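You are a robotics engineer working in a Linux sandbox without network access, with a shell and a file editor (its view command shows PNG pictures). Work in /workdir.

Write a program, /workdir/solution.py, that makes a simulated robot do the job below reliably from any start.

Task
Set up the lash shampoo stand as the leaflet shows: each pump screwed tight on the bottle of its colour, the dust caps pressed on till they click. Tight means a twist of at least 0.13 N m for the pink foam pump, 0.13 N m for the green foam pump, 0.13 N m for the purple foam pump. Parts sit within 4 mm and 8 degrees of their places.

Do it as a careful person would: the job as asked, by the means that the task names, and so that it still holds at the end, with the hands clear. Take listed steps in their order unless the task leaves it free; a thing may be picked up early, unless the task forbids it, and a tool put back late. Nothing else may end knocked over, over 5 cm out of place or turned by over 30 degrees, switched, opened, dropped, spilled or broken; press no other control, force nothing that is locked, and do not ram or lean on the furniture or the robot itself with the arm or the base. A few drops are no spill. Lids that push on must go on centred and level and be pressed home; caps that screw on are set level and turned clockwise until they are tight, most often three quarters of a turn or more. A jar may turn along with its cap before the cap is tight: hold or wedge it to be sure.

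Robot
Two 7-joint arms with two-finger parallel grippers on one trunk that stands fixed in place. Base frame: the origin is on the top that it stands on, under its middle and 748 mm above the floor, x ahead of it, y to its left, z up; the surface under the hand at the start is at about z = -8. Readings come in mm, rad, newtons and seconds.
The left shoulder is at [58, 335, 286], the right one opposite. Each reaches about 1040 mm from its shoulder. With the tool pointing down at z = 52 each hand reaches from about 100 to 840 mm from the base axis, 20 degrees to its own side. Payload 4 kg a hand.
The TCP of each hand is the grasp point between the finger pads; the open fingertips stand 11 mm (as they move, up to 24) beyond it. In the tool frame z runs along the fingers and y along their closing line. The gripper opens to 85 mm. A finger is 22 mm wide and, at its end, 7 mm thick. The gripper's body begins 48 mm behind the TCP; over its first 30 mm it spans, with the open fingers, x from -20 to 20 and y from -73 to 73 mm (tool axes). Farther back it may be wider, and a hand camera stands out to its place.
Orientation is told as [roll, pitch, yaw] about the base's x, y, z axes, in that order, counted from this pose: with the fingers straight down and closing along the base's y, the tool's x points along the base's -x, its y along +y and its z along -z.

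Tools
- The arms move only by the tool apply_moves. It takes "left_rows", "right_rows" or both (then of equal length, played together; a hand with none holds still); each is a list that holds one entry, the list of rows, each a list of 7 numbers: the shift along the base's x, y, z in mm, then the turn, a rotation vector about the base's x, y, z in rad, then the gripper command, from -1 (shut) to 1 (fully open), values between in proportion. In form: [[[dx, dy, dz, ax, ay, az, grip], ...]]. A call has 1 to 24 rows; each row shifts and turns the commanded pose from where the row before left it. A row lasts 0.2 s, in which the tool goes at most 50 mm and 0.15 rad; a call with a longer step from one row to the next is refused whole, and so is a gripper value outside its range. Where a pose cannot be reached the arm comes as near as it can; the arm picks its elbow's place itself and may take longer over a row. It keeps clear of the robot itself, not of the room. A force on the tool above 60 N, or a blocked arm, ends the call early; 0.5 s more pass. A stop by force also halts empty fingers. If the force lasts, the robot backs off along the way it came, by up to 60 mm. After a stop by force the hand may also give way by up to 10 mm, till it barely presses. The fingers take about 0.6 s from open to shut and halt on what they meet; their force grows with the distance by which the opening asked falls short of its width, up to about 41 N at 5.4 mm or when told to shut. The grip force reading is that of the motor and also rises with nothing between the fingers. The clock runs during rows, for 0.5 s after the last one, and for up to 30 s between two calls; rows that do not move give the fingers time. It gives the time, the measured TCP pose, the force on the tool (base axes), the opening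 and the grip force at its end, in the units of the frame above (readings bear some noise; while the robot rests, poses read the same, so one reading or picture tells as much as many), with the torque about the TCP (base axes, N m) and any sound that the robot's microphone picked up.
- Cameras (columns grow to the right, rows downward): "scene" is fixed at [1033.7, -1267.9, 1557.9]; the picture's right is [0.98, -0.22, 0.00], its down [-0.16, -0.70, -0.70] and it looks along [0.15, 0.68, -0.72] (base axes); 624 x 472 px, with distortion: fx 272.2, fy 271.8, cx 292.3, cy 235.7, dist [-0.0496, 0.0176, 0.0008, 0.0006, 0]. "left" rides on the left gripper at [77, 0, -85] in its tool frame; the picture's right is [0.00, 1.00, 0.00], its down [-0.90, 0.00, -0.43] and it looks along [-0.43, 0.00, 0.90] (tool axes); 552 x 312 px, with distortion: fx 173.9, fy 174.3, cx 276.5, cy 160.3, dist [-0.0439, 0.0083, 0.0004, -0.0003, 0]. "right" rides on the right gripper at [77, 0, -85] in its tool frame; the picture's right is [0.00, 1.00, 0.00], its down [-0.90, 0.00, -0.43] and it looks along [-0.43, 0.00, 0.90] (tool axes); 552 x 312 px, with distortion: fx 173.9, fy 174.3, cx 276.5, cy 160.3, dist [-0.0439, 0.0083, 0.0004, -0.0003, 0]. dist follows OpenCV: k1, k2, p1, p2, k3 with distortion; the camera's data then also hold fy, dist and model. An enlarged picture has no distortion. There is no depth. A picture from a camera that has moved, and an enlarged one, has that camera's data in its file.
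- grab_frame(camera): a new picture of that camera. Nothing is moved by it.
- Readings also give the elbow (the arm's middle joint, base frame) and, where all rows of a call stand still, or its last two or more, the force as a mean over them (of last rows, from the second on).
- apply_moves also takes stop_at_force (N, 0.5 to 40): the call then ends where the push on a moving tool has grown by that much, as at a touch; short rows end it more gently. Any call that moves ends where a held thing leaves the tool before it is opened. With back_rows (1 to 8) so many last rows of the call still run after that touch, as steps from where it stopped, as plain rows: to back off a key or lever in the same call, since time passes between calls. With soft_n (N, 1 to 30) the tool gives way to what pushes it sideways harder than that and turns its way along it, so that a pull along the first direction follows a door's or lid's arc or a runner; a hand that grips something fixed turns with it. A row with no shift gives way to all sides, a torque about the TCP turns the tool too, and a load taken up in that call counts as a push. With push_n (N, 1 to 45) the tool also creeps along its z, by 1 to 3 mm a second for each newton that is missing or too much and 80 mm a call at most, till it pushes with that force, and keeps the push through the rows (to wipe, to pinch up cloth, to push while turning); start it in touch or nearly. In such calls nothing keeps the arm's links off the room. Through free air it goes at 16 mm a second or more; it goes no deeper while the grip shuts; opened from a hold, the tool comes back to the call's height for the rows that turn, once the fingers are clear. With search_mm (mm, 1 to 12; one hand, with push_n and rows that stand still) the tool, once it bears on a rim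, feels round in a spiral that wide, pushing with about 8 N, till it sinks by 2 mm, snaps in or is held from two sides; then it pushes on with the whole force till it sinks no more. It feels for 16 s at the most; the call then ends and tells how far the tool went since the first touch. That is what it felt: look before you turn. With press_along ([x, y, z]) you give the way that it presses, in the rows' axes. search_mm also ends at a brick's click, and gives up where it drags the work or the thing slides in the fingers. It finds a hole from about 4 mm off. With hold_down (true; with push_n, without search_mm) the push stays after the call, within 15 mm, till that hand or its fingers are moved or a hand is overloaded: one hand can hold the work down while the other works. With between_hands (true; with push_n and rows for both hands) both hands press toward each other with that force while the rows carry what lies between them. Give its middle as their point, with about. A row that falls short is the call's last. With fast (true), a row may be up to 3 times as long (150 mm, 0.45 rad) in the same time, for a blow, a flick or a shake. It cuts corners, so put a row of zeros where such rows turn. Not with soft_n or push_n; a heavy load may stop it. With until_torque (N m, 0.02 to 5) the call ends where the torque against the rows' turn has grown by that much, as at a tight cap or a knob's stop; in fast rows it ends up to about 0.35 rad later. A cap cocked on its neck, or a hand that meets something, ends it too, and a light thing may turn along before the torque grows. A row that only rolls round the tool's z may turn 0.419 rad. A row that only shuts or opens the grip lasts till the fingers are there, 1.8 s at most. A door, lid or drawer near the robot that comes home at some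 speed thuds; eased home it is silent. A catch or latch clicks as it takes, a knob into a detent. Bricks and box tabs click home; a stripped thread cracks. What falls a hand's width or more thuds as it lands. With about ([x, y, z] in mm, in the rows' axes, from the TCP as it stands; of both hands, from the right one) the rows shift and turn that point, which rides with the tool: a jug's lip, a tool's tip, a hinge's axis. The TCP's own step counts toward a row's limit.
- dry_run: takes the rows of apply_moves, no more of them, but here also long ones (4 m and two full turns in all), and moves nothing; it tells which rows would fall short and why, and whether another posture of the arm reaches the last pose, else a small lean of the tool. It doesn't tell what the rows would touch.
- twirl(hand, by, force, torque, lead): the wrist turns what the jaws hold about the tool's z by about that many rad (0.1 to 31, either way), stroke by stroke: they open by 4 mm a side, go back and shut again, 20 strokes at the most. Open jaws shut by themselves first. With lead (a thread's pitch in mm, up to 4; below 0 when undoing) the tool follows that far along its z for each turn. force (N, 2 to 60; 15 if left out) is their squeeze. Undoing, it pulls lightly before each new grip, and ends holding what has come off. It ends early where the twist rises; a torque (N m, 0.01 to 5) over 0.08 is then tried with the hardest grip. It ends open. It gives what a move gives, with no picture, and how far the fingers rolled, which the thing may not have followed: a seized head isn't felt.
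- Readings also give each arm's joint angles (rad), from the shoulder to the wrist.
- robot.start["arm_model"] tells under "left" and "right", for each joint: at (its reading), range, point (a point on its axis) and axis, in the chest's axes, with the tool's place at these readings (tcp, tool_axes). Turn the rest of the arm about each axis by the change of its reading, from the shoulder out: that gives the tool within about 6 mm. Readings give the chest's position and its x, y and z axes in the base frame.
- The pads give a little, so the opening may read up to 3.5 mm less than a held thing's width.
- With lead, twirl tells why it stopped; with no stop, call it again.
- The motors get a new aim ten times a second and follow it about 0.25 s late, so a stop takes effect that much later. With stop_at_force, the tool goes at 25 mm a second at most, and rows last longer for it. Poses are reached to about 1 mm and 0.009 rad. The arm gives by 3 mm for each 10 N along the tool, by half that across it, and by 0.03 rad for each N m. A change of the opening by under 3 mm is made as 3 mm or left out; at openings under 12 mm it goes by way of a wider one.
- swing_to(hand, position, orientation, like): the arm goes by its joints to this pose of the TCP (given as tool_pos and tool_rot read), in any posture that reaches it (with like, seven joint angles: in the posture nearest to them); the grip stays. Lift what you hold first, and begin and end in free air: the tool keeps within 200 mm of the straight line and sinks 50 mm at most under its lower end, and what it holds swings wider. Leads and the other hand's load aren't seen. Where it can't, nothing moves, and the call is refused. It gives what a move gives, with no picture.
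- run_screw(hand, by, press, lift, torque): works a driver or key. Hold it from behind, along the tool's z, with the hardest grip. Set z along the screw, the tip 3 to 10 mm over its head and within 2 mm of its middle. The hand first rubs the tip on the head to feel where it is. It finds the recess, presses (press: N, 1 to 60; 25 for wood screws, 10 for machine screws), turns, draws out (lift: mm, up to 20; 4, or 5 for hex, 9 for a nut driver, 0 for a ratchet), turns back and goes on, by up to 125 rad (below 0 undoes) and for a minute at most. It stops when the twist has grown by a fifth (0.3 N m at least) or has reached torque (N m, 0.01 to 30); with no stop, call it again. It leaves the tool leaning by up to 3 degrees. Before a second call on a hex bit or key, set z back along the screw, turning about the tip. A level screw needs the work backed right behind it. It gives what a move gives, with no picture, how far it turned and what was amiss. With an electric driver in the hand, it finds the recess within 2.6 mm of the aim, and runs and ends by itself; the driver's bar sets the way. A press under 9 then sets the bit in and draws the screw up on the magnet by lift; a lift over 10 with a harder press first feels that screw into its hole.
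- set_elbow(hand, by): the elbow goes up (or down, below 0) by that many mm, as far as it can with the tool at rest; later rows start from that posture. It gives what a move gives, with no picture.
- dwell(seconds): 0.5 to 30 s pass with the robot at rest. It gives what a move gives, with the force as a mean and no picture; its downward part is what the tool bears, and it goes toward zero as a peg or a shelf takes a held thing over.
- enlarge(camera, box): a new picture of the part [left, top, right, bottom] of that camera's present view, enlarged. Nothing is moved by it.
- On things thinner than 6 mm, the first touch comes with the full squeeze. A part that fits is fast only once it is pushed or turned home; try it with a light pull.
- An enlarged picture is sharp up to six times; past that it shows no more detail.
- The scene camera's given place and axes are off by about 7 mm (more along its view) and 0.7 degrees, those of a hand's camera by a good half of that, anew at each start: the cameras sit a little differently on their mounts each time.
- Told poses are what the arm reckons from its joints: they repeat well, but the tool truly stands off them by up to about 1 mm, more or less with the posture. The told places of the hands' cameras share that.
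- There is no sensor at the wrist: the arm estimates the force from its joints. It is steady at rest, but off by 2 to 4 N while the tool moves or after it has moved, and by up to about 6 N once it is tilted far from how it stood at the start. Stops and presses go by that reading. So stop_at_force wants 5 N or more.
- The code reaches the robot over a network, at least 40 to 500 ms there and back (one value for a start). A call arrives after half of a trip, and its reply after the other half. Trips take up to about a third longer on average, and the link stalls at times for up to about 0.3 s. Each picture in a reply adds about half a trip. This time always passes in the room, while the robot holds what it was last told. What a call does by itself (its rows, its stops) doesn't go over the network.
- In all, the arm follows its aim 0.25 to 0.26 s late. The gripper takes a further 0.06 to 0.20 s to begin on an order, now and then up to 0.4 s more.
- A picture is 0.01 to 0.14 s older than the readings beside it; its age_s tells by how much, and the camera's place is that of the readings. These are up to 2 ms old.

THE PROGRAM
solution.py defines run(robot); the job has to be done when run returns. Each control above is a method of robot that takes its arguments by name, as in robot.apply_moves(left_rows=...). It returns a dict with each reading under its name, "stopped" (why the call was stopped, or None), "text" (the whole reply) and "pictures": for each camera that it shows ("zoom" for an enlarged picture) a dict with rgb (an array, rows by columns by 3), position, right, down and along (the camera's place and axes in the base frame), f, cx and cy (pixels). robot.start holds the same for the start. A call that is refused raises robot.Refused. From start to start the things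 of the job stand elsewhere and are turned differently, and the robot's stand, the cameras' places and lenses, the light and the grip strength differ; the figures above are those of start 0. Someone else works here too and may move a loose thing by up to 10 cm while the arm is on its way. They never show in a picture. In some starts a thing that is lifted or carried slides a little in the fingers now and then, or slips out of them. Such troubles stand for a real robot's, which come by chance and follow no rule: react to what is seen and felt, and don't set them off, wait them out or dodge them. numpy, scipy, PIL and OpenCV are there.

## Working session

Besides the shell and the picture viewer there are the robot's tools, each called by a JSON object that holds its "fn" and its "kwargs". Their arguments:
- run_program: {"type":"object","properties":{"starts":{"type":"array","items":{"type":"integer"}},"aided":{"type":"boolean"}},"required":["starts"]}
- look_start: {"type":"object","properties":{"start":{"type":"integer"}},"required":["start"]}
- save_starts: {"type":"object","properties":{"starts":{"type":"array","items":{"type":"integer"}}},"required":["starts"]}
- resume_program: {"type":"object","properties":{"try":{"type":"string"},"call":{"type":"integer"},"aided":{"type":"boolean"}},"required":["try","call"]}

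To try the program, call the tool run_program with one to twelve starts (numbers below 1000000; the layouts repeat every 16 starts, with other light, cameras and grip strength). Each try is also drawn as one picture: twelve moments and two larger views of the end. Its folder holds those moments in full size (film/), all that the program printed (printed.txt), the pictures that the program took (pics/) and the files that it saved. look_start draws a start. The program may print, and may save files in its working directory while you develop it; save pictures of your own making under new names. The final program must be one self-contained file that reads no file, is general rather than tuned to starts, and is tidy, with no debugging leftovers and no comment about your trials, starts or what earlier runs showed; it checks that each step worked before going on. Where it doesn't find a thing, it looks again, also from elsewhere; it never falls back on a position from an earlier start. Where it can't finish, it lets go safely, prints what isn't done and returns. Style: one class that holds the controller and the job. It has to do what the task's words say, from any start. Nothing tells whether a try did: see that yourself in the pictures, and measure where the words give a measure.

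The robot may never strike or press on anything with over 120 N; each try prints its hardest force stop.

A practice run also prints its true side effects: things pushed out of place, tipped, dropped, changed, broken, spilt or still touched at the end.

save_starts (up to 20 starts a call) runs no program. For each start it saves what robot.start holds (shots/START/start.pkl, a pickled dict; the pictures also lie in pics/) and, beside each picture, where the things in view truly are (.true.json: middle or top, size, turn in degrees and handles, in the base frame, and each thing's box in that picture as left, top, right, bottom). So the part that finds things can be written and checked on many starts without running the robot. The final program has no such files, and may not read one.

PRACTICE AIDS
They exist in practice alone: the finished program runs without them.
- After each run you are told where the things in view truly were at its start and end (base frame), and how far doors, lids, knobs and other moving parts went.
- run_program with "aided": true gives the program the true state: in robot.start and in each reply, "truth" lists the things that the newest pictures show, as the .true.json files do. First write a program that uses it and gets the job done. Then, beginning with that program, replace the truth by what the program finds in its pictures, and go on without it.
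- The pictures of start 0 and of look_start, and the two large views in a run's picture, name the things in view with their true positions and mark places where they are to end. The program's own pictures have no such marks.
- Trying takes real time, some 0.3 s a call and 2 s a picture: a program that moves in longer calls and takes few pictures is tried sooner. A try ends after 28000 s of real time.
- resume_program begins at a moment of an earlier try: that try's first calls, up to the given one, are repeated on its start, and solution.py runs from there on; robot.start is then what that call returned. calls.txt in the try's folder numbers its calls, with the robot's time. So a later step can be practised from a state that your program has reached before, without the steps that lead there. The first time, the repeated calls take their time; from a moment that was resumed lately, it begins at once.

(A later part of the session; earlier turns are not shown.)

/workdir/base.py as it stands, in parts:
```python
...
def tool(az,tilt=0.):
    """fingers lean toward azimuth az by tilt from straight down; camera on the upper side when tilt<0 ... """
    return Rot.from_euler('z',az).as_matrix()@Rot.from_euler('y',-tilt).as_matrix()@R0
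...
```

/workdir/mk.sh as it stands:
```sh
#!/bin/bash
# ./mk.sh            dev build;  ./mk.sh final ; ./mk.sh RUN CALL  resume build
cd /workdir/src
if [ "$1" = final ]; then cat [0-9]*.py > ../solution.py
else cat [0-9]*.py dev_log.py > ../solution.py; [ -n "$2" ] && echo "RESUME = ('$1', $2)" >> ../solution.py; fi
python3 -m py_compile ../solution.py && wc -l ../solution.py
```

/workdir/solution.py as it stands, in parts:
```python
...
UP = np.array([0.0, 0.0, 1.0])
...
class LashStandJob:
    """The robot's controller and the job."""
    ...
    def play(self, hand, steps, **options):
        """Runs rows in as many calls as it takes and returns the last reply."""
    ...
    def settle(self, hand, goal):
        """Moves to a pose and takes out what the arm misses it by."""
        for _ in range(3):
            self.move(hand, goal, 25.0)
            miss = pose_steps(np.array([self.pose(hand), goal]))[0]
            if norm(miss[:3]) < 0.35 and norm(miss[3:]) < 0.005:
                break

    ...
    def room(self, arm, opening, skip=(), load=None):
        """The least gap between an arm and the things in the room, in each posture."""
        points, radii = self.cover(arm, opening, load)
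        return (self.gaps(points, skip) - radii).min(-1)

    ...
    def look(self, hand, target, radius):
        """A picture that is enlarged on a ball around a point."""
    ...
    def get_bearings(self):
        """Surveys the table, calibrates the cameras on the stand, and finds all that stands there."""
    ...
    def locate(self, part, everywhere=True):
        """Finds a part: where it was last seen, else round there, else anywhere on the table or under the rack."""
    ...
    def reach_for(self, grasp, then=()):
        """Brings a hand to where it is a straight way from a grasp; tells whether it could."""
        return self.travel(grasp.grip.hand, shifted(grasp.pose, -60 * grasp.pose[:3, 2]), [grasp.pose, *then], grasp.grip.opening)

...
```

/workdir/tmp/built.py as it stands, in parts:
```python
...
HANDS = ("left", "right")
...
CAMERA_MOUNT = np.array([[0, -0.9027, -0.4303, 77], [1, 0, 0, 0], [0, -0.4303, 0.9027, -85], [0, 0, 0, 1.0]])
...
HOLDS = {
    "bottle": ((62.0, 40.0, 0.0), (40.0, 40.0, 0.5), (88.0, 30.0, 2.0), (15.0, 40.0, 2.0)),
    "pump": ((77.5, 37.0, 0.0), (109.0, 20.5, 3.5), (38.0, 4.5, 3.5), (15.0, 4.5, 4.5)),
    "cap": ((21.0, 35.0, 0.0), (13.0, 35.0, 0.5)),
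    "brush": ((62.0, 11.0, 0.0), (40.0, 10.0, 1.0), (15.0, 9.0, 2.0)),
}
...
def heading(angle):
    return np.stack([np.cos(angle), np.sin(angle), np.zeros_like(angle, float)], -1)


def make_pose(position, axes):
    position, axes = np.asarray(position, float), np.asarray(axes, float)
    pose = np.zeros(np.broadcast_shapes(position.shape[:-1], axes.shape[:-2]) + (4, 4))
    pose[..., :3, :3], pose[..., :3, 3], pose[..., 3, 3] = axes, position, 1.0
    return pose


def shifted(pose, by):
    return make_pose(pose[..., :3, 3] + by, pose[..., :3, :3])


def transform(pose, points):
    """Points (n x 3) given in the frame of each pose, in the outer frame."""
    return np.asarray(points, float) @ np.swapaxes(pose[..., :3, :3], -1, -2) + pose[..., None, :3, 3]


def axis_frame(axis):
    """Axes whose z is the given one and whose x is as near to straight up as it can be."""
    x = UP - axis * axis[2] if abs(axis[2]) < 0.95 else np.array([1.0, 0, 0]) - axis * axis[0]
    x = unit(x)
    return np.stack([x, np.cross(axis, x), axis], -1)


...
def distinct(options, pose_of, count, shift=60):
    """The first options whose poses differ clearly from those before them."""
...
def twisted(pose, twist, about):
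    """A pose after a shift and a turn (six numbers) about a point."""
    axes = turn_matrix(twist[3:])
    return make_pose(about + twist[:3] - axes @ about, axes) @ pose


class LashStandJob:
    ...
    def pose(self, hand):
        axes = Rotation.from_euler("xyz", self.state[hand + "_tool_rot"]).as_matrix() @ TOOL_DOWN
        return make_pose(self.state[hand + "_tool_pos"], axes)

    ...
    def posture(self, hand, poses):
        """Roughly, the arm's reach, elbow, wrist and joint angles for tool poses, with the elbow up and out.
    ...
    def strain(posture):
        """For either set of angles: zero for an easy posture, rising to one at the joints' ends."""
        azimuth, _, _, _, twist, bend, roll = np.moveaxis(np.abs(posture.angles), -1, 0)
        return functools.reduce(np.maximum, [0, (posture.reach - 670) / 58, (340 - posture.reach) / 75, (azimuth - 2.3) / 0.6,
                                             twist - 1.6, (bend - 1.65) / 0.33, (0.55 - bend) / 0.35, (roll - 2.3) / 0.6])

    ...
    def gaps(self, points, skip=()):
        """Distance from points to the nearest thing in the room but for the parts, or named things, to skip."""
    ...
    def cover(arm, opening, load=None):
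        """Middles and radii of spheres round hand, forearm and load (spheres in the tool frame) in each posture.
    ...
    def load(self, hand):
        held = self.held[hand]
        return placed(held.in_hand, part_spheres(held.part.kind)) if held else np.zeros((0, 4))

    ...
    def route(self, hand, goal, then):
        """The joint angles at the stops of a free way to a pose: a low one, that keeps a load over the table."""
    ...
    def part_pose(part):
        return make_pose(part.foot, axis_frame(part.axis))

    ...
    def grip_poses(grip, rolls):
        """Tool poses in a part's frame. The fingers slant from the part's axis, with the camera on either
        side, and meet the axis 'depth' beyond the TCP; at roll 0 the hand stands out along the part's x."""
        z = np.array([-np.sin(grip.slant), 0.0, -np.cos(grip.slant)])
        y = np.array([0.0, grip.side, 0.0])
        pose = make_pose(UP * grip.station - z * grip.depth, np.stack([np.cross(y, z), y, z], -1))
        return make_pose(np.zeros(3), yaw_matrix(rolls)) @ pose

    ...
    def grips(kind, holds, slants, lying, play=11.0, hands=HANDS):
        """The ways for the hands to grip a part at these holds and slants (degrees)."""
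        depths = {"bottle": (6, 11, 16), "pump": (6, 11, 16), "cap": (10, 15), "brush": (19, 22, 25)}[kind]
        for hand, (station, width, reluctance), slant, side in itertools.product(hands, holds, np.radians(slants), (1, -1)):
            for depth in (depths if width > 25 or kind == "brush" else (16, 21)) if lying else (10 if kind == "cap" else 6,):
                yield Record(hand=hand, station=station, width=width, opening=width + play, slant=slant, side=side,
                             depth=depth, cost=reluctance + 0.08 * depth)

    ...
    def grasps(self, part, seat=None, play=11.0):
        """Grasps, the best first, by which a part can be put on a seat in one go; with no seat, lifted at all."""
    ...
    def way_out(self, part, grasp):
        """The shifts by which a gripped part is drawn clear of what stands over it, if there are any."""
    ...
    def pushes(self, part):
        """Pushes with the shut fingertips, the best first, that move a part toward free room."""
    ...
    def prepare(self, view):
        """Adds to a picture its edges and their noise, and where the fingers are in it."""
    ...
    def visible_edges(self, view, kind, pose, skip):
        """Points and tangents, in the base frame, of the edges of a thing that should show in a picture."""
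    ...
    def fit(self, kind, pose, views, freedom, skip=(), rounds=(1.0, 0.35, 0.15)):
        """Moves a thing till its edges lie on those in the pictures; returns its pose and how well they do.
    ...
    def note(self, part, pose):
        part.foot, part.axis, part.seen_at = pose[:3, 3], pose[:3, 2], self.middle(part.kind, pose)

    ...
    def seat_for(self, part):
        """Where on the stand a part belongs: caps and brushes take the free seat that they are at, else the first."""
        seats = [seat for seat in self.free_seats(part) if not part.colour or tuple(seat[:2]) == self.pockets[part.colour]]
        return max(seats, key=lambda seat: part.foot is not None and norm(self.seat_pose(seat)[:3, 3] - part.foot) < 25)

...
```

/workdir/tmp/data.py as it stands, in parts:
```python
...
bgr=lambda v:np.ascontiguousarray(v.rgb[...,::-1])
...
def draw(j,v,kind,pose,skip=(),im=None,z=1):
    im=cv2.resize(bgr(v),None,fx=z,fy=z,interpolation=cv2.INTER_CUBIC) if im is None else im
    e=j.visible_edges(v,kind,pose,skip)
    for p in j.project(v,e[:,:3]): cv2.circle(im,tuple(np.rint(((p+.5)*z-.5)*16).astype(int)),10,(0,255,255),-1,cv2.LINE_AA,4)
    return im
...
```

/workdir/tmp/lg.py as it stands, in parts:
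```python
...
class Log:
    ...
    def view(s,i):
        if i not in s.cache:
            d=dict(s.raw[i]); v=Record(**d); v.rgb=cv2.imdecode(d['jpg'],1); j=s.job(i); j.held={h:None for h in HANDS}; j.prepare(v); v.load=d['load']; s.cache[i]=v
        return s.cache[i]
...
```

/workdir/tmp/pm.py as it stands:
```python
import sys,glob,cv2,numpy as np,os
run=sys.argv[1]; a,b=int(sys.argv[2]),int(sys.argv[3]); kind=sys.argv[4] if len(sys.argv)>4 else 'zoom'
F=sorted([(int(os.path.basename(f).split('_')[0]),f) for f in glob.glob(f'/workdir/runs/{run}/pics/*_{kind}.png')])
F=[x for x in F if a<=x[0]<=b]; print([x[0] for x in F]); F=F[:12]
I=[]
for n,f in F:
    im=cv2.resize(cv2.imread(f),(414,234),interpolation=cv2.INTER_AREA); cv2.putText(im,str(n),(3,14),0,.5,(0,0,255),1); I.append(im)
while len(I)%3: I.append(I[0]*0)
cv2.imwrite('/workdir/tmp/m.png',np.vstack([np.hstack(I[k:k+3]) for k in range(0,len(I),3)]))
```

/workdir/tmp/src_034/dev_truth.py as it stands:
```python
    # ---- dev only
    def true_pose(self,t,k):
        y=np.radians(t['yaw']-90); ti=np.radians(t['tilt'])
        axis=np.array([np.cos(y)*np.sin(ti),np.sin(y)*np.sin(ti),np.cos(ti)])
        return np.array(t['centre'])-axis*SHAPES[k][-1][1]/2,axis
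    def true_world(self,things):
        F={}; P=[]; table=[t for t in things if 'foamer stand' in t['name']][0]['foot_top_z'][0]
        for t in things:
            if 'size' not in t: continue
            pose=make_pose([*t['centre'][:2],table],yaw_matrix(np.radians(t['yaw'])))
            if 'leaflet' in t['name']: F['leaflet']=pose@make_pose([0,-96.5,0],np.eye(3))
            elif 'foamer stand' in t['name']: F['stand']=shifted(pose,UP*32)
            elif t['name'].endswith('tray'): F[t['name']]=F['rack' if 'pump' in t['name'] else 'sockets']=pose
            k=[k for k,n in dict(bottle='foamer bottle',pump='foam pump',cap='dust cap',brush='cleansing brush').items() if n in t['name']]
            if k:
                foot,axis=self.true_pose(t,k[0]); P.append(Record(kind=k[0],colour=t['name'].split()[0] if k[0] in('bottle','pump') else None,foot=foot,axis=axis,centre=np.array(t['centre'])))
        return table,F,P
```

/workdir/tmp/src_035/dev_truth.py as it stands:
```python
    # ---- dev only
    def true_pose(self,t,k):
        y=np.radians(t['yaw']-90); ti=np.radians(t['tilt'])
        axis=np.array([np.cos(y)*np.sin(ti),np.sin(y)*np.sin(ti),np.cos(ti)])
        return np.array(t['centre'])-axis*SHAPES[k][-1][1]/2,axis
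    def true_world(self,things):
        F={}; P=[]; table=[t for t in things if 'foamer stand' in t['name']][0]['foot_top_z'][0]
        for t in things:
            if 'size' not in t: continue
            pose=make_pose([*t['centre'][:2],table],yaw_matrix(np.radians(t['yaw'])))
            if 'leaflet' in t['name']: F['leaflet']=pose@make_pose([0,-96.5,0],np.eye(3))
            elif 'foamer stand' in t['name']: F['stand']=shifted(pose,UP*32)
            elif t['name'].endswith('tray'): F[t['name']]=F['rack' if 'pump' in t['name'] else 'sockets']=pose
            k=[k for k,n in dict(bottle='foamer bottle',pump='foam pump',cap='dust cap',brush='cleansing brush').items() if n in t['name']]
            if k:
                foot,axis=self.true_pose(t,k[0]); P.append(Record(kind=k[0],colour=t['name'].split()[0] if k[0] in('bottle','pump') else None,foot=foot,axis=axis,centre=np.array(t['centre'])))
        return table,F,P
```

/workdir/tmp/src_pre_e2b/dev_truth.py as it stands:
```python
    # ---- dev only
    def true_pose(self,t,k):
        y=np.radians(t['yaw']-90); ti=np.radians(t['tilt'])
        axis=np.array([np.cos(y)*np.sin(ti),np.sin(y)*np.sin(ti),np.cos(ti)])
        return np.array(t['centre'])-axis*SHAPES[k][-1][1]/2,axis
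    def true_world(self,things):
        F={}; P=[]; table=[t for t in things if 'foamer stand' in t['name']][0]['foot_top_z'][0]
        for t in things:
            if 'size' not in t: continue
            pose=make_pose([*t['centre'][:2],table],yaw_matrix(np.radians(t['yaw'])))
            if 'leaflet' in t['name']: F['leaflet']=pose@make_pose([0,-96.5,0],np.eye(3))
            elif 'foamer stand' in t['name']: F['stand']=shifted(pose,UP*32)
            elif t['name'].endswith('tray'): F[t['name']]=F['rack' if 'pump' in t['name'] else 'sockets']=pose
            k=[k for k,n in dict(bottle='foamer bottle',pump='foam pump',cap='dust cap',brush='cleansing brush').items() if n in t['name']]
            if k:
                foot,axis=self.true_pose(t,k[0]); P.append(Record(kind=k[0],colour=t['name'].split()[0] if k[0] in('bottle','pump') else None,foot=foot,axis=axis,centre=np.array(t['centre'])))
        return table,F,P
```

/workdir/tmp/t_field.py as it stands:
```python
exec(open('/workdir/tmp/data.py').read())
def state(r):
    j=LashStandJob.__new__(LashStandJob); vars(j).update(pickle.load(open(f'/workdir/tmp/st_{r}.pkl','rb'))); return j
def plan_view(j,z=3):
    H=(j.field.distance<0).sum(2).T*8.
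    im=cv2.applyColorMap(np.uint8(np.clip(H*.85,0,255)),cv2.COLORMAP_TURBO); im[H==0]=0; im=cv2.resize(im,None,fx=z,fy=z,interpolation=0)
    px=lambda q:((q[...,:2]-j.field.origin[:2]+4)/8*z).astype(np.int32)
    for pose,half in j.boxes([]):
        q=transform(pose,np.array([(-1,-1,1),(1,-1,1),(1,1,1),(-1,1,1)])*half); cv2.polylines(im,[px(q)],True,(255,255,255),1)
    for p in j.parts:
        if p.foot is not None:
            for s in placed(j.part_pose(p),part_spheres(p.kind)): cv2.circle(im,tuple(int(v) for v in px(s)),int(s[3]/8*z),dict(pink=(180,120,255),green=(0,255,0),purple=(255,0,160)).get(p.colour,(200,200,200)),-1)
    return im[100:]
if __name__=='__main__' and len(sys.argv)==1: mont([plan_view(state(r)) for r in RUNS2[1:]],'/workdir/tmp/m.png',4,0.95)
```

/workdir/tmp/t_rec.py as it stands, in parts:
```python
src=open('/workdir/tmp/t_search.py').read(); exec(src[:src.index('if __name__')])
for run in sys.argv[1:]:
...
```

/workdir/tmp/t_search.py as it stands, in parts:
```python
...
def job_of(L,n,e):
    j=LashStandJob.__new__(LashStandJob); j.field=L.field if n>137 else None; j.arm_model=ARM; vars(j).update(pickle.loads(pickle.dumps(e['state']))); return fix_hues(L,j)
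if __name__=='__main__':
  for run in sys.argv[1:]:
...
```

View /workdir/tmp/m.png

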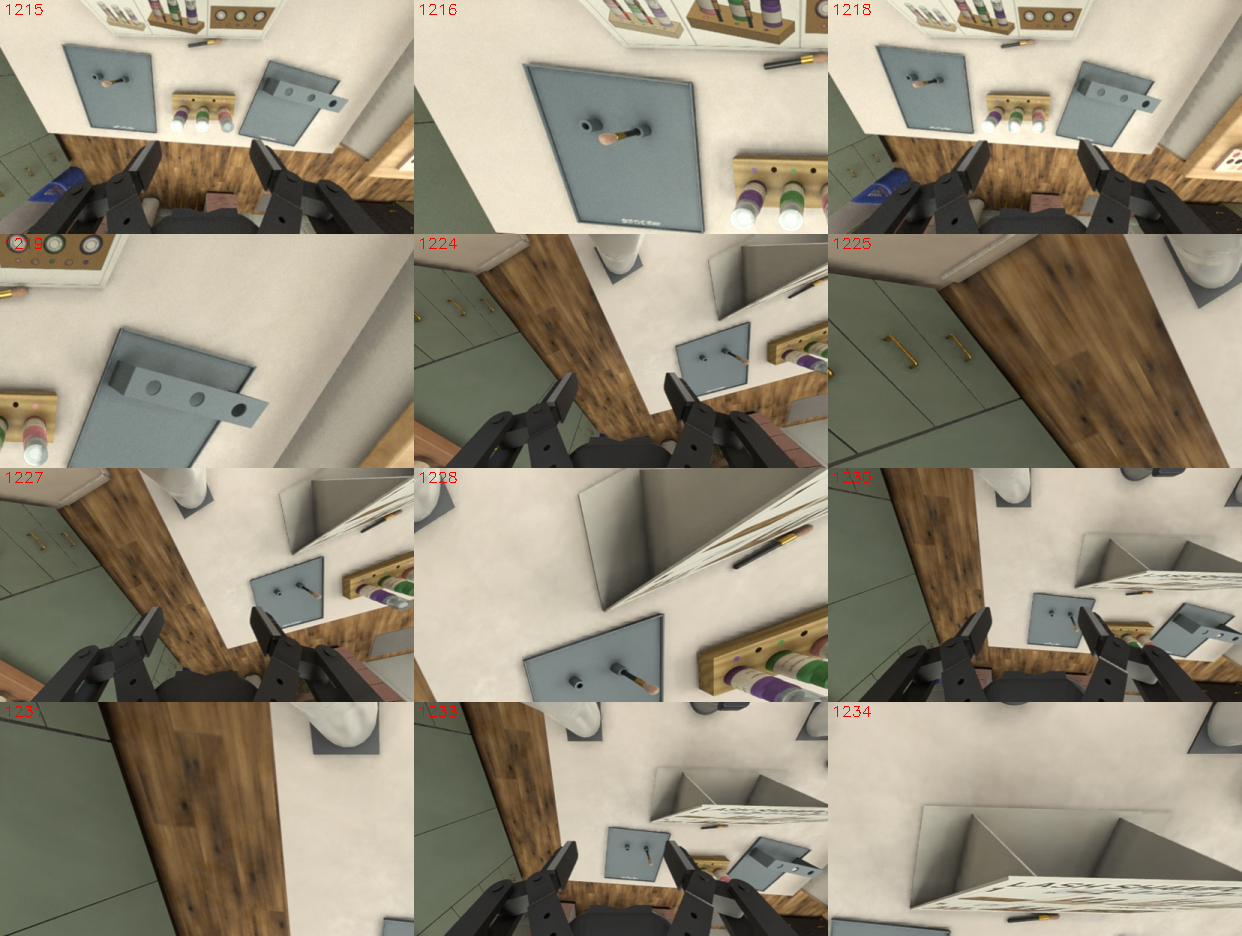

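```bash
cd /workdir; cat tmp/t_plan.py | head -30; cat > tmp/t3.py <<'EOF'
src=open('/workdir/tmp/t_search.py').read(); exec(src[:src.index('if __name__')])
L=Log('037_start101'); e=[e for e in L.ev if e[0]=='attempt'][-5]; j=job_of(L,e[1],e[2])
print(j.fixed['leaflet'], j.table, [(p.kind,p.fast) for p in j.parts])
import glob
for n in (1318,1320,1350,1352):
    d=json.load(open(f'/workdir/runs/036_start101/pics/{n}_zoom.json')); print(n,{k:d[k] for k in ('position','along')})
b=[p for p in j.parts if p.kind=='brush'][0]
for z in (4,2,6):
  for yaw in (98,):
    a=heading(np.radians(yaw)); j.note(b,make_pose(np.array([400,133,z])-49*a,axis_frame(a)))
    t=time.time(); G=[j.grasps(b,j.seat_for(b)),j.grasps(b),j.grasps(b,play=5.0)]; P=j.pushes(b)
    print(z,[len(g) for g in G],len(P),time.time()-t)
    for g in sum((list(distinct(g,lambda g:g.pose,3)) for g in G),[]):
        print('  ',vars(g.grip),round(g.cost,1),j.way_out(b,g) is not None, j.route(g.grip.hand,shifted(g.pose,-60*g.pose[:3,2]),[g.pose]) is not None)
for hand in HANDS:
  for grip in j.grips('brush',HOLDS['brush'][:1],(45,66,90,114),True,11,[hand]):
    if grip.depth!=25: continue
    poses=j.part_pose(b)@j.grip_poses(grip,np.radians(np.arange(-45,46,15))); arm=j.posture(hand,poses); pts,r=j.cover(arm,grip.opening); g=j.gaps(pts,[b])-r
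    print(hand,round(np.degrees(grip.slant)),grip.side,j.strain(arm).min(0),g.min(1).round(),g.argmin(1))
print(len(r))
EOF
python3 tmp/t3.py
```

```text
exec(open('/workdir/tmp/t_field.py').read())
for r in RUNS2[int(sys.argv[1]):int(sys.argv[2])]:
    j=state(r); print(r)
    for kind in ('bottle','pump','cap','brush'):
        for p in [p for p in j.parts if p.kind==kind and p.foot is not None]:
            t=time.time(); seat=j.seat_for(p); G=j.grasps(p,seat); t1=time.time()-t
            d=lambda g:'%s st%d sl%d side%d d%d c%.1f'%(g.grip.hand,g.grip.station,round(np.degrees(g.grip.slant)),g.grip.side,g.grip.depth,g.cost)
            s='  %-14s %.1fs %s'%(j.name(p),t1,d(G[0]) if G else None)
            if not G or G[0].cost>8.5:
                t=time.time(); G=j.grasps(p); s+=' | any %.1fs %s'%(time.time()-t,d(G[0]) if G else None)
                if G:
                    g=G[0]; j.held[g.grip.hand]=Record(part=p,width=g.grip.width,in_hand=np.linalg.inv(g.pose)@j.part_pose(p)); f=p.foot; p.foot=None
                    t=time.time(); R=j.rest_options(g.grip.hand,seat); s+=' rest %.1fs %d'%(time.time()-t,len(R))
                    if R:
                        a=p.axis; j.note(p,R[0]@j.held[g.grip.hand].in_hand); G2=j.grasps(p,seat); s+=' then '+(d(G2[0]) if G2 else 'None'); p.axis=a
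                    p.foot=f; j.held[g.grip.hand]=None
            if G: t=time.time(); w=j.way_out(p,G[0]); s+=' out %.1fs %s'%(time.time()-t,None if w is None else w[-1].round())
            print(s); j.note_seated(p,seat)
[[  0.03  -1.     0.   378.49]
 [  1.     0.03   0.    89.47]
 [  0.     0.     1.    -1.63]
 [  0.     0.     0.     1.  ]] -2.320706303991088 [('bottle', True), ('bottle', True), ('bottle', True), ('pump', True), ('pump', True), ('pump', True), ('brush', False), ('brush', False), ('cap', True), ('cap', True), ('cap', True)]
1318 {'position': [429.6, -29.6, 233.0], 'along': [-0.3374, 0.4223, -0.8413]}
1320 {'position': [320.7, 60.9, 239.6], 'along': [0.4009, -0.1266, -0.9074]}
1350 {'position': [390.8, -15.4, 246.8], 'along': [0.0487, 0.2747, -0.9603]}
1352 {'position': [316.9, 73.9, 237.2], 'along': [0.4287, -0.2647, -0.8638]}
4 [0, 72, 84] 37 2.9011447429656982
   {'hand': 'left', 'station': 62.0, 'width': 11.0, 'opening': 22.0, 'slant': np.float64(1.5707963267948966), 'side': -1, 'depth': 25, 'cost': 2.0} 5.1 True True
   {'hand': 'right', 'station': 62.0, 'width': 11.0, 'opening': 22.0, 'slant': np.float64(1.5707963267948966), 'side': 1, 'depth': 25, 'cost': 2.0} 5.1 True False
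   {'hand': 'left', 'station': 40.0, 'width': 10.0, 'opening': 21.0, 'slant': np.float64(1.9896753472735358), 'side': -1, 'depth': 25, 'cost': 3.0} 6.8 True True
   {'hand': 'left', 'station': 62.0, 'width': 11.0, 'opening': 16.0, 'slant': np.float64(1.5707963267948966), 'side': -1, 'depth': 25, 'cost': 2.0} 4.5 True True
   {'hand': 'right', 'station': 62.0, 'width': 11.0, 'opening': 16.0, 'slant': np.float64(1.5707963267948966), 'side': 1, 'depth': 25, 'cost': 2.0} 4.5 True False
   {'hand': 'left', 'station': 40.0, 'width': 10.0, 'opening': 15.0, 'slant': np.float64(1.9896753472735358), 'side': -1, 'depth': 25, 'cost': 3.0} 6.6 True True
2 [0, 24, 32] 25 4.3567235469818115
   {'hand': 'left', 'station': 15.0, 'width': 9.0, 'opening': 20.0, 'slant': np.float64(1.5707963267948966), 'side': -1, 'depth': 25, 'cost': 4.0} 6.5 True True
   {'hand': 'right', 'station': 15.0, 'width': 9.0, 'opening': 20.0, 'slant': np.float64(1.5707963267948966), 'side': 1, 'depth': 25, 'cost': 4.0} 6.5 True True
   {'hand': 'left', 'station': 62.0, 'width': 11.0, 'opening': 16.0, 'slant': np.float64(1.5707963267948966), 'side': -1, 'depth': 25, 'cost': 2.0} 5.6 True True
   {'hand': 'right', 'station': 62.0, 'width': 11.0, 'opening': 16.0, 'slant': np.float64(1.5707963267948966), 'side': 1, 'depth': 25, 'cost': 2.0} 5.6 True False
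6 [2, 160, 227] 49 3.1255006790161133
   {'hand': 'left', 'station': 62.0, 'width': 11.0, 'opening': 22.0, 'slant': np.float64(1.361356816555577), 'side': 1, 'depth': 25, 'cost': 2.0} 8.2 True True
   {'hand': 'left', 'station': 62.0, 'width': 11.0, 'opening': 22.0, 'slant': np.float64(1.5707963267948966), 'side': -1, 'depth': 25, 'cost': 2.0} 4.6 True True
   {'hand': 'right', 'station': 62.0, 'width': 11.0, 'opening': 22.0, 'slant': np.float64(1.5707963267948966), 'side': 1, 'depth': 25, 'cost': 2.0} 4.6 True False
   {'hand': 'left', 'station': 40.0, 'width': 10.0, 'opening': 21.0, 'slant': np.float64(1.9896753472735358), 'side': -1, 'depth': 25, 'cost': 3.0} 5.6 True True
   {'hand': 'left', 'station': 62.0, 'width': 11.0, 'opening': 16.0, 'slant': np.float64(1.5707963267948966), 'side': -1, 'depth': 25, 'cost': 2.0} 3.9 True True
   {'hand': 'right', 'station': 62.0, 'width': 11.0, 'opening': 16.0, 'slant': np.float64(1.5707963267948966), 'side': 1, 'depth': 25, 'cost': 2.0} 3.9 True False
   {'hand': 'left', 'station': 40.0, 'width': 10.0, 'opening': 15.0, 'slant': np.float64(1.9896753472735358), 'side': -1, 'depth': 25, 'cost': 3.0} 5.5 True True
left 45 1 [2.12 1.8  1.16 0.53 0.11 0.   0.  ] [-56. -51. -29. -31. -12.  -7.  -8.] [41 39 29 35 35 33  4]
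left 45 -1 [2.12 1.8  1.16 0.53 0.11 0.   0.  ] [-56. -51. -29. -12.  -9.  -5.  -8.] [41 39 14 12 12 15 15]
left 66 1 [2.58 2.1  1.22 1.32 0.14 0.   0.  ] [-83. -55. -33. -16.   0.  -2.  -5.] [41 40 35 27 19  4  4]
left 66 -1 [2.58 2.1  1.22 1.32 0.14 0.   0.  ] [-83. -55. -21. -16.   0.  -2.  -5.] [41 40 14 12  0 15 15]
left 90 1 [1.27 0.94 0.23 0.75 0.28 0.   0.  ] [-81. -51. -17. -10.   3.   1.  -4.] [41 42 35 27 19  0 41]
left 90 -1 [1.27 0.94 0.23 0.   0.   0.   0.  ] [-81. -51. -13. -10.   3.   1.  -4.] [41 42 14 12  0 15 41]
left 114 1 [0.   0.08 0.55 0.8  0.66 0.21 0.37] [-73. -42. -11.  -9.   1.  -2. -22.] [42 43 27 27  0  0 41]
left 114 -1 [0.   0.   0.   0.   0.   0.   0.37] [-73. -42. -11.  -9.   1.  -2. -22.] [42 43 12 12 19 19 41]
right 45 1 [0.76 0.91 1.29 1.8  2.38 3.   3.6 ] [-65. -51. -65. -50. -52. -40. -33.] [45 39 46 48 48 48 48]
right 45 -1 [0.76 0.91 1.29 1.8  2.38 3.   3.6 ] [-65. -51. -65. -50. -52. -40. -33.] [45 39 46 48 48 48 48]
right 66 1 [0.   0.   0.   0.34 1.17 2.03 2.86] [-83. -55. -33. -16.  -2.  -2.  -5.] [41 40 35 27 48  4  4]
right 66 -1 [0.27 0.48 0.71 0.7  1.17 2.03 2.86] [-83. -55. -21. -16.  -2.  -2.  -5.] [41 40 14 12 48 15 15]
right 90 1 [0.   0.   0.   0.   0.   0.68 1.67] [-81. -51. -17. -10.   3.   1.  -4.] [41 42 35 27 19  0 41]
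right 90 -1 [0.   0.13 0.6  0.73 0.26 0.68 1.67] [-81. -51. -13. -10.   3.   1.  -4.] [41 42 14 12  0 15 41]
right 114 1 [0.   0.   0.89 0.48 0.   0.   0.24] [-73. -42. -11.  -9.   1.  -2. -22.] [42 43 27 27  0  0 41]
right 114 -1 [0.   0.   0.89 0.48 0.   0.   0.24] [-73. -42. -11.  -9.   1.  -2. -22.] [42 43 12 12 19 19 41]
49
```

```bash
cd /workdir; grep -n "def draw" -A12 tmp/data.py; cat > tmp/t3.py <<'EOF'
src=open('/workdir/tmp/t_search.py').read(); exec(src[:src.index('if __name__')])
L=Log('037_start107'); e=[e for e in L.ev if e[0]=='hold'][-1]; j=job_of(L,e[1],e[2]); hand='right'
print(j.held[hand].in_hand)
def pic(run,n,hand,opening):
    d=json.load(open(f'/workdir/runs/{run}/pics/{n}_zoom.json')); told=make_pose(d['position'],np.column_stack([d['right'],d['down'],d['along']]))
    return j.prepare(Record(hand=hand,rgb=cv2.imread(f'/workdir/runs/{run}/pics/{n}_zoom.png')[...,::-1].copy(),f=d['f'],told=told,tool=told@np.linalg.inv(CAMERA_MOUNT),centre=np.array([d['cx'],d['cy']]),opening=opening))
ims=[]
for n in (988,994,1000):
    v=pic('036_start107',n,hand,12.4); tool=v.tool
    nominal=tool@np.linalg.inv(j.grip_poses(Record(slant=np.radians(34),side=1,station=62,depth=6),0.0))
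    if nominal[2,2]<.9: nominal=tool@np.linalg.inv(j.grip_poses(Record(slant=np.radians(34),side=-1,station=62,depth=6),0.0))
    print(n,nominal[:3,3]+49*nominal[:3,2],nominal[:3,2])
    fr=np.array([[*tool[:3, 0], 0, 0, 0], [*tool[:3, 2], 0, 0, 0], [0, 0, 0, *(0.02 * tool[:3, 1])]])
    for turn in (-.3,-.17,0,.17,.3):
        g=twisted(nominal,np.r_[0,0,0,turn*tool[:3,1]],transform(nominal,[(0,0,80)])[0]); p,s=j.fit('brush',g,[v],.4*fr,['load'],(1.,.5))
        print('  ',turn,round(s,2),p[:3,3]+49*p[:3,2],np.degrees(np.arccos(p[2,2])).round(),len(j.visible_edges(v,'brush',p,['load'])))
        if turn==0:
            im=cv2.resize(bgr(v),None,fx=3,fy=3,interpolation=cv2.INTER_CUBIC); im=np.uint8(255*(im/255)**.6); raw=im.copy(); draw(j,v,'brush',p,['load'],im,3); ims+=[raw[:,720:920],im[:,720:920]]
cv2.imwrite('/workdir/tmp/m.png',np.hstack(ims))
EOF
python3 tmp/t3.py
```

```text
18:def draw(j,v,kind,pose,skip=(),im=None,z=1):
19-    im=cv2.resize(bgr(v),None,fx=z,fy=z,interpolation=cv2.INTER_CUBIC) if im is None else im
20-    e=j.visible_edges(v,kind,pose,skip)
21-    for p in j.project(v,e[:,:3]): cv2.circle(im,tuple(np.rint(((p+.5)*z-.5)*16).astype(int)),10,(0,255,255),-1,cv2.LINE_AA,4)
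22-    return im
23-RUNS2=[f'028_start{i}' for i in (45,62,47,32,33,36,37,40,42)]
24-ARM=pickle.load(open('/workdir/shots/0/start.pkl','rb'))['arm_model']
[[-0.91  0.   -0.41 25.06]
 [-0.    1.   -0.    0.  ]
 [ 0.41 -0.   -0.91 62.61]
 [ 0.    0.    0.    1.  ]]
988 [ 330.11 -197.2    93.4 ] [-0.12  0.12  0.99]
   -0.3 0.04 [ 323.53 -190.55   91.53] 7.0 103
   -0.17 0.04 [ 325.71 -192.75   91.21] 1.0 103
   0 -0.03 [ 326.7  -193.77   97.86] 8.0 103
   0.17 0.01 [ 333.18 -200.3    92.96] 20.0 102
   0.3 -0.01 [ 336.92 -204.08   96.41] 28.0 101
994 [444.48 -34.19  98.98] [-0.02  0.01  1.  ]
   -0.3 0.03 [452.8  -39.    98.99] 17.0 104
   -0.17 0.0 [450.67 -37.77 100.9 ] 10.0 104
   0 -0.03 [445.5  -34.78  97.61] 2.0 104
   0.17 0.0 [440.68 -31.99  97.76] 9.0 101
   0.3 0.02 [435.99 -29.27  98.84] 16.0 101
1000 [445.81 -34.54  77.77] [-0.01  0.    1.  ]
   -0.3 0.03 [454.75 -39.72  77.85] 18.0 104
   -0.17 0.04 [451.37 -37.76  76.86] 11.0 103
   0 0.0 [447.44 -35.48  76.26] 3.0 104
   0.17 0.02 [440.83 -31.66  76.9 ] 11.0 101
   0.3 0.04 [438.16 -30.11  77.51] 15.0 101
```

View /workdir/tmp/m.png

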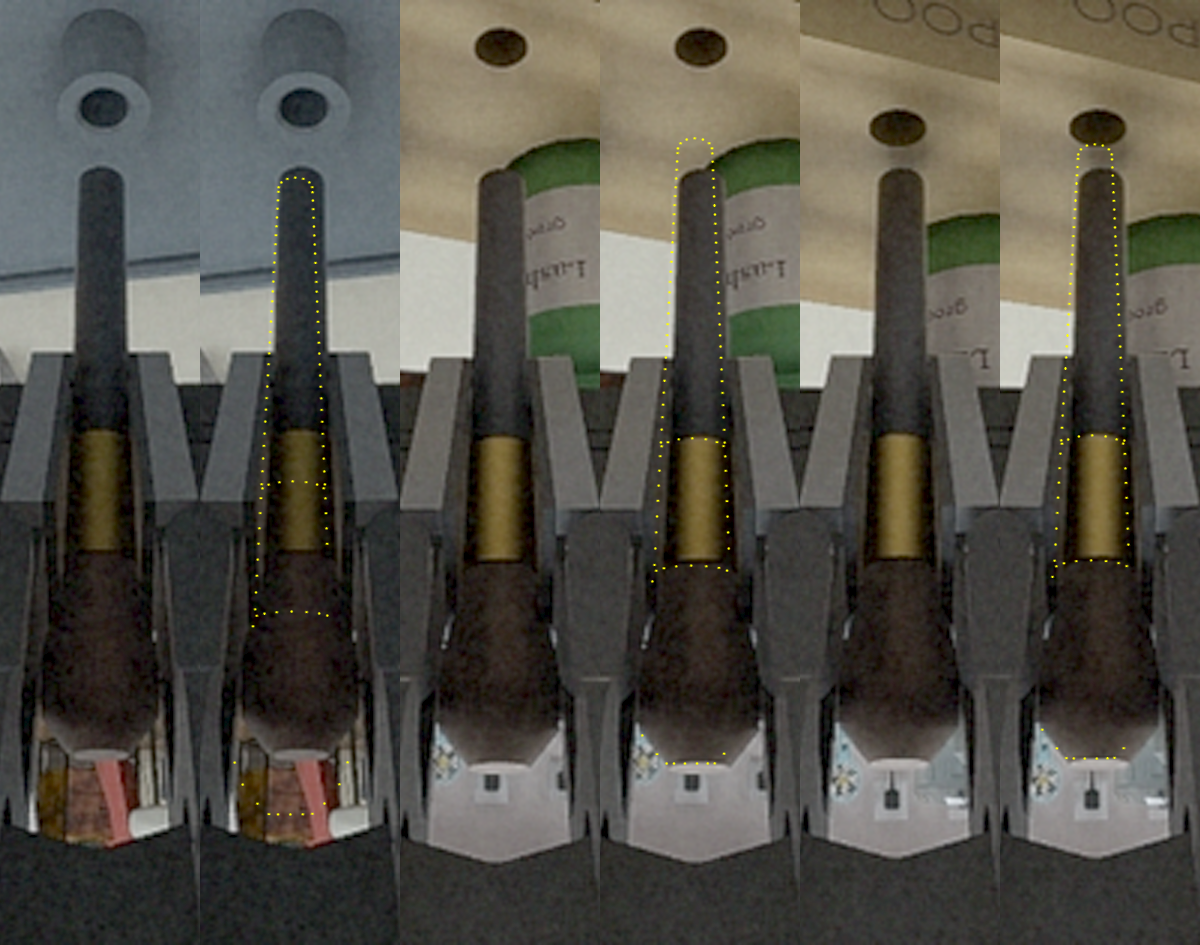

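```bash
cd /workdir; grep -h -B3 "jaws 1.0" runs/03[0-7]_*/log.txt | grep -o "st62 sl[0-9]* side[-0-9]* d[0-9]*\|jaws 1.0 [0-9.]*" | paste -sd' ' | grep -o "st62 sl[0-9]* side[-0-9]* d[0-9]* jaws 1.0 [0-9.]*" | awk '{a[$2" "$3" "$4]=a[$2" "$3" "$4]" "$7} END{for(k in a) print k, a[k]}' | sort
cat > tmp/t_hold.py <<'EOF'
src=open('/workdir/tmp/t_search.py').read(); exec(src[:src.index('if __name__')])
for run in sys.argv[1:]:
    L=Log(run); out={}
    for tag,n,e in L.ev:
        if tag!='hold': continue
        j=job_of(L,n,e); hand=e['hand']; held=j.held[hand]; kind=held.part.kind; v=L.view(e['views'][0]); tool=v.tool; before=tool@e['after']
        fr=np.array([[*tool[:3, 0], 0, 0, 0], [*tool[:3, 2], 0, 0, 0], [0, 0, 0, *(0.02 * tool[:3, 1])],[*tool[:3,1],0,0,0],[0,0,0,*(0.01*np.cross(tool[:3,1],before[:3,2]))]])
        r=[j.fit(kind,before,[v],.4*fr[:k],['load'],(1.,.5)) for k in (3,4,5)]
        out.setdefault((kind,hand),[]).append([x[1] for x in r]+[(r[1][0][:3,3]-before[:3,3])@tool[:3,1]])
    for k,v in out.items(): print(run,k,len(v),np.mean(v,0),np.min(v,0))
EOF
python3 tmp/t_hold.py 037_start107 037_start109 034_start68 035_start81
```

```text
sl12 side-1 d6  12.5 12.7 13.2 12.6 12.8 12.5 12.8
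sl12 side1 d6  12.5 13.2 13.3 12.9 12.8 13.2 12.9 12.8
sl24 side-1 d6  12.0 12.8 12.3 12.6 12.5 12.8 12.4 12.9 12.4
sl24 side1 d6  12.7 12.4 12.0 12.7 12.0 12.0 13.3 12.3 12.5 12.8 12.0
sl45 side-1 d25  10.2
sl45 side1 d25  10.2 10.2
sl55 side1 d25  10.4
sl65 side1 d25  10.4
sl78 side1 d25  10.1 10.1
sl90 side-1 d25  10.2
sl90 side1 d25  10.2 0.0
037_start107 ('bottle', 'right') 2 [0.35 0.36 0.39 0.12] [0.33 0.34 0.38 0.12]
037_start107 ('bottle', 'left') 4 [0.33 0.4  0.42 0.06] [ 0.27  0.38  0.4  -0.33]
037_start107 ('pump', 'right') 4 [0.3  0.32 0.34 0.  ] [ 0.22  0.26  0.26 -0.42]
037_start107 ('pump', 'left') 6 [0.19 0.24 0.25 0.31] [ 0.12  0.17  0.18 -0.09]
037_start107 ('cap', 'left') 6 [0.16 0.24 0.24 0.27] [0.08 0.18 0.18 0.11]
037_start107 ('brush', 'left') 2 [0.17 0.19 0.21 0.09] [ 0.14  0.18  0.21 -0.09]
037_start107 ('brush', 'right') 2 [0.24 0.26 0.27 0.19] [0.23 0.25 0.26 0.18]
037_start109 ('bottle', 'right') 2 [ 0.31  0.39  0.39 -0.25] [ 0.24  0.38  0.39 -0.41]
037_start109 ('bottle', 'left') 4 [0.29 0.3  0.4  0.12] [ 0.25  0.25  0.39 -0.03]
037_start109 ('pump', 'left') 7 [0.22 0.3  0.31 0.39] [ 0.14  0.24  0.25 -0.13]
037_start109 ('pump', 'right') 5 [ 0.26  0.29  0.34 -0.14] [ 0.13  0.18  0.19 -0.55]
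037_start109 ('cap', 'left') 6 [0.15 0.22 0.23 0.5 ] [ 0.06  0.15  0.18 -0.05]
037_start109 ('brush', 'left') 2 [0.19 0.21 0.22 0.19] [0.15 0.19 0.21 0.09]
037_start109 ('brush', 'right') 2 [ 0.28  0.28  0.28 -0.06] [ 0.26  0.26  0.26 -0.13]
034_start68 ('bottle', 'right') 4 [0.31 0.39 0.4  0.07] [ 0.22  0.38  0.38 -0.4 ]
034_start68 ('bottle', 'left') 5 [0.19 0.22 0.24 0.57] [ 0.04  0.05  0.05 -0.01]
034_start68 ('pump', 'left') 6 [0.23 0.28 0.29 0.24] [ 0.1   0.23  0.23 -0.07]
034_start68 ('pump', 'right') 2 [0.2  0.37 0.37 0.48] [0.14 0.3  0.3  0.25]
034_start68 ('cap', 'left') 7 [ 0.17  0.24  0.26 -0.  ] [ 0.09  0.15  0.19 -0.71]
034_start68 ('brush', 'right') 2 [0.18 0.31 0.32 0.35] [ 0.06  0.31  0.3  -0.07]
034_start68 ('brush', 'left') 2 [0.16 0.17 0.18 0.14] [ 0.14  0.16  0.18 -0.12]
035_start81 ('bottle', 'right') 2 [ 0.42  0.42  0.42 -0.  ] [ 0.4  0.4  0.4 -0. ]
035_start81 ('bottle', 'left') 5 [0.22 0.34 0.41 0.47] [0.2  0.25 0.35 0.39]
035_start81 ('pump', 'left') 19 [0.24 0.32 0.34 0.4 ] [0.11 0.21 0.23 0.09]
035_start81 ('cap', 'left') 8 [0.13 0.24 0.26 0.66] [0.05 0.17 0.18 0.25]
035_start81 ('brush', 'right') 6 [0.22 0.26 0.27 0.06] [ 0.16  0.17  0.2  -0.31]
```

```bash
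cd /workdir; grep -n "install brush" -A4 runs/037_start107/log.txt | cut -c1-160; N=$(grep "install brush" runs/037_start107/log.txt | tail -1 | sed -E 's/^\[([0-9]+).*/\1/'); T=$(grep "install brush" runs/037_start107/log.txt | tail -1 | sed -E 's/^\[[0-9]+ ([0-9]+).*/\1/'); echo $N $T; awk -v t=$T '$2>t-3 && $2<t+3' runs/037_start107/calls.txt; tail -1 runs/037_start107/calls.txt; tail -3 runs/037_start107/log.txt | cut -c1-100
./mk.sh 037_start107 $N; cat >> solution.py <<'EOF'
def exp(self):
    self.get_bearings()
    part = [p for p in self.parts if p.kind == 'brush' and not p.fast][0]
    self.locate(part)
    g0 = [g for g in self.grasps(part) if abs(g.grip.slant - np.radians(44)) < .01][0]; hand = g0.grip.hand
    out = np.linalg.inv(self.part_pose(part)) @ g0.pose; roll = np.arctan2(-out[1, 2], -out[0, 2])
    assert self.reach_for(g0)
    for slant in (44, 34, 24, 12, 0):
        for station, depth in ((62, 6), (59, 0), (54, 0), (48, 0), (42, 0), (54, 6)):
            g = Record(slant=np.radians(slant), side=g0.grip.side, station=station, depth=depth)
            pose = self.part_pose(part) @ self.grip_poses(g, roll)
            if self.room(self.posture(hand, pose), 22, [part]) < 0.5: print('no room', slant, station); continue
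            self.settle(hand, pose); self.opening[hand] = 1.0; self.play(hand, np.zeros((1, 6)))
            print('EXP', slant, station, depth, self.state[hand + '_opening'], self.state[hand + '_contact_force'])
            if slant == 24: self.look(hand, part.seen_at + 15 * UP, 50)
            self.opening[hand] = 22.0; self.play(hand, np.zeros((1, 6)))
LashStandJob.run = exp
EOF
```

```text
238:[834 1489s cpu78] == install brush
239-[834 1489s cpu78] locate brush
240-[842 1508s cpu79]  recognise brush 4.0 [839, 842] True 0.46 col 1.00 std 1.00 [ 282.1 -262.9   57.4] moved [ 0.3 -0.3 -0.4] err [ 0.1  0.1 -0.4] tilt 0/0 ya
241-[842 1508s cpu79] grasp left st62 sl12 side1 d6 c1.8 [ 0.  0. 45.]
242-[852 1533s cpu79] confirm 0.28 moved [-0.7  0.6  0. ] err [-0.6  0.7 -0.3] tilt 0/0 yaw 55.0
--
254:[879 1573s cpu81] == install brush
255-[879 1573s cpu81] locate brush
256-[885 1588s cpu81]  recognise brush 4.0 [883, 885] True 0.48 col 1.00 std 1.00 [ 328.7 -197.5   58.1] moved [0.1 0.1 0.6] err [0.7 0.5 0.3] tilt 0/0 yaw 55.0
257-[885 1588s cpu82] grasp right st62 sl24 side-1 d6 c1.9 [ 0.  0. 45.]
258-[889 1598s cpu82] confirm 0.46 moved [-0.1 -0.5 -0.3] err [ 0.6 -0.  -0. ] tilt 0/0 yaw 55.0
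879 1573
878 1572.8 s swing_to
879 1573.2 s enlarge
927 1664.3 s swing_to
[925 1657s cpu84] == clear_hand left
[925 1657s cpu84] == clear_hand right
The stand is set up.
2042 ../solution.py
```

{"fn": "resume_program", "kwargs": {"try": "037_start107", "call": 879, "aided": true}}

```text
start 107: the program ran to its end; ended at 1735 s after 124 calls; force stops 1, the hardest at 61 N; side effects: foamer brush is still touched; picture: runs/039_start107/film.png
truly, at the start (base frame, mm): foamer stand middle [490.0, -33.0, 9.0], turned -139.0 degrees; pink foamer bottle middle [309.0, -136.0, 46.0], turned 89.0 degrees; green foamer bottle middle [499.0, -262.0, 46.0], turned -132.0 degrees; purple foamer bottle middle [313.0, -342.0, 46.0], turned -25.0 degrees; cleansing brush middle [282.0, -263.0, 48.0], turned 55.0 degrees; cleansing brush middle [328.0, -198.0, 48.0], turned 55.0 degrees; pink foam pump middle [696.0, 371.0, 17.0], turned -49.0 degrees; clear dust cap middle [696.0, 89.0, 16.0], turned -65.0 degrees; green foam pump middle [609.0, 108.0, 11.0], turned -86.0 degrees; clear dust cap middle [780.0, 146.0, 16.0], turned -85.0 degrees; purple foam pump middle [696.0, 198.0, 17.0], turned 26.0 degrees; clear dust cap middle [760.0, 239.0, 16.0], turned 65.0 degrees; lash shampoo stand leaflet middle [300.0, 149.0, 125.0], turned 57.0 degrees; pump tray middle [700.0, 204.0, 34.0], turned 51.0 degrees; bottle tray middle [354.0, -265.0, 8.0], turned 55.0 degrees; pink staff t-shirt middle [352.0, 603.0, 41.0], its own corners (two of the hem, then the upper outer ends) [[430.0, 551.0, 1.0], [331.0, 595.0, -1.0], [495.0, 653.0, 10.0], [368.0, 513.0, -1.0]], the middle of its top edge [286.0, 698.0, 3.0], 12% lying open
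truly, at the end (base frame, mm): foamer stand middle [490.0, -33.0, 9.0], turned -139.0 degrees; pink foamer bottle middle [550.0, 2.0, 48.0], turned 159.0 degrees; green foamer bottle middle [497.0, -43.0, 48.0], turned -142.0 degrees; purple foamer bottle middle [446.0, -87.0, 48.0], turned 20.0 degrees; cleansing brush middle [330.0, -199.0, 48.0], turned 54.0 degrees; pink foam pump middle [550.0, 2.0, 70.0], turned -38.0 degrees; clear dust cap middle [497.0, -43.0, 116.0], turned -65.0 degrees; green foam pump middle [497.0, -43.0, 70.0], turned 102.0 degrees; clear dust cap middle [446.0, -87.0, 116.0], turned -160.0 degrees; purple foam pump middle [446.0, -87.0, 70.0], turned -176.0 degrees; clear dust cap middle [550.0, 2.0, 116.0], turned 19.0 degrees; bottle tray middle [355.0, -266.0, 8.0], turned 54.0 degrees; pink staff t-shirt middle [352.0, 603.0, 41.0], its own corners (two of the hem, then the upper outer ends) [[430.0, 551.0, 1.0], [331.0, 595.0, -1.0], [495.0, 653.0, 10.0], [368.0, 513.0, -1.0]], the middle of its top edge [286.0, 698.0, 3.0], 12% lying open; lash shampoo stand leaflet middle [300.0, 149.0, 125.0], turned 57.0 degrees; linen tub middle [359.0, 626.0, 35.0], turned 51.0 degrees; waste trap holder middle [303.0, -67.0, -348.0], turned 51.0 degrees
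truly, parts that move: rose blush compact lid turns from 0 (shut) to 105 (open) degrees: -0 at the start, -0 to -0 on the way, -0 at the end; nude eye palette lid turns from 0 (shut) to 105 (open) degrees: 93.7 at the start, 93.7 to 93.7 on the way, 93.7 at the end
CRASH setbacks 0 MB 125
```

```bash
cd /workdir; R=$(ls runs | tail -1); echo $R; cut -c1-120 runs/$R/log.txt | tail -40; python3 tmp/pm.py $R 8 2000
```

```text
039_start107
EXP 44 62 6 10.4 [0.3, 0.5, -2.1]
EXP 44 59 0 10.0 [0.0, 2.2, -2.3]
EXP 44 54 0 9.6 [0.8, 1.8, -2.1]
EXP 44 48 0 9.6 [-0.3, 1.9, -1.1]
EXP 44 42 0 9.6 [-2.3, 0.8, 3.3]
EXP 44 54 6 10.0 [1.1, 1.8, -2.9]
EXP 34 62 6 12.0 [0.5, 1.3, -2.1]
EXP 34 59 0 11.6 [1.1, 2.0, -3.2]
EXP 34 54 0 9.6 [0.6, 0.4, -3.0]
EXP 34 48 0 9.6 [-0.8, 2.6, 3.6]
EXP 34 42 0 19.2 [-0.8, -0.4, -1.6]
EXP 34 54 6 10.0 [1.0, 0.0, -2.5]
EXP 24 62 6 12.0 [-0.1, 0.3, -3.1]
EXP 24 59 0 12.4 [-1.0, -1.1, -1.6]
EXP 24 54 0 12.4 [-0.8, 0.4, -2.3]
EXP 24 48 0 19.6 [0.6, 0.6, -2.3]
EXP 24 42 0 19.6 [2.1, 1.8, -1.1]
EXP 24 54 6 12.0 [0.5, 1.3, -2.2]
EXP 12 62 6 13.2 [0.2, -0.8, -2.3]
EXP 12 59 0 10.8 [-1.0, 0.2, -0.4]
EXP 12 54 0 12.0 [-0.6, -0.2, -0.3]
EXP 12 48 0 12.4 [0.0, 0.7, 9.2]
[1003 1734s cpu2]    ! ['stopped in row 1 (right hand): the force on the tool passed its limit at 61 N (the readings are
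Traceback (most recent call last):
  File "solution.py", line 2036, in run
    try: LashStandJob(robot).run()
         ~~~~~~~~~~~~~~~~~~~~~~~^^
  File "solution.py", line 2055, in exp
    self.settle(hand, pose); self.opening[hand] = 1.0; self.play(hand, np.zeros((1, 6)))
    ~~~~~~~~~~~^^^^^^^^^^^^
  File "solution.py", line 474, in settle
    self.move(hand, goal, 25.0)
    ~~~~~~~~~^^^^^^^^^^^^^^^^^^
  File "solution.py", line 457, in move
    return self.play(hand, leg(self.pose(hand), goal, stride), **options)
           ~~~~~~~~~^^^^^^^^^^^^^^^^^^^^^^^^^^^^^^^^^^^^^^^^^^^^^^^^^^^^^
  File "solution.py", line 437, in play
    raise Trouble(f"the {hand} arm met something: {reply['stopped']}")
<run_path>.Trouble: the right arm met something: stopped in row 1 (right hand): the force on the tool passed its limit a
CRASH
[942, 946, 948, 1015, 1021, 1027, 1033, 1039, 1046]
```

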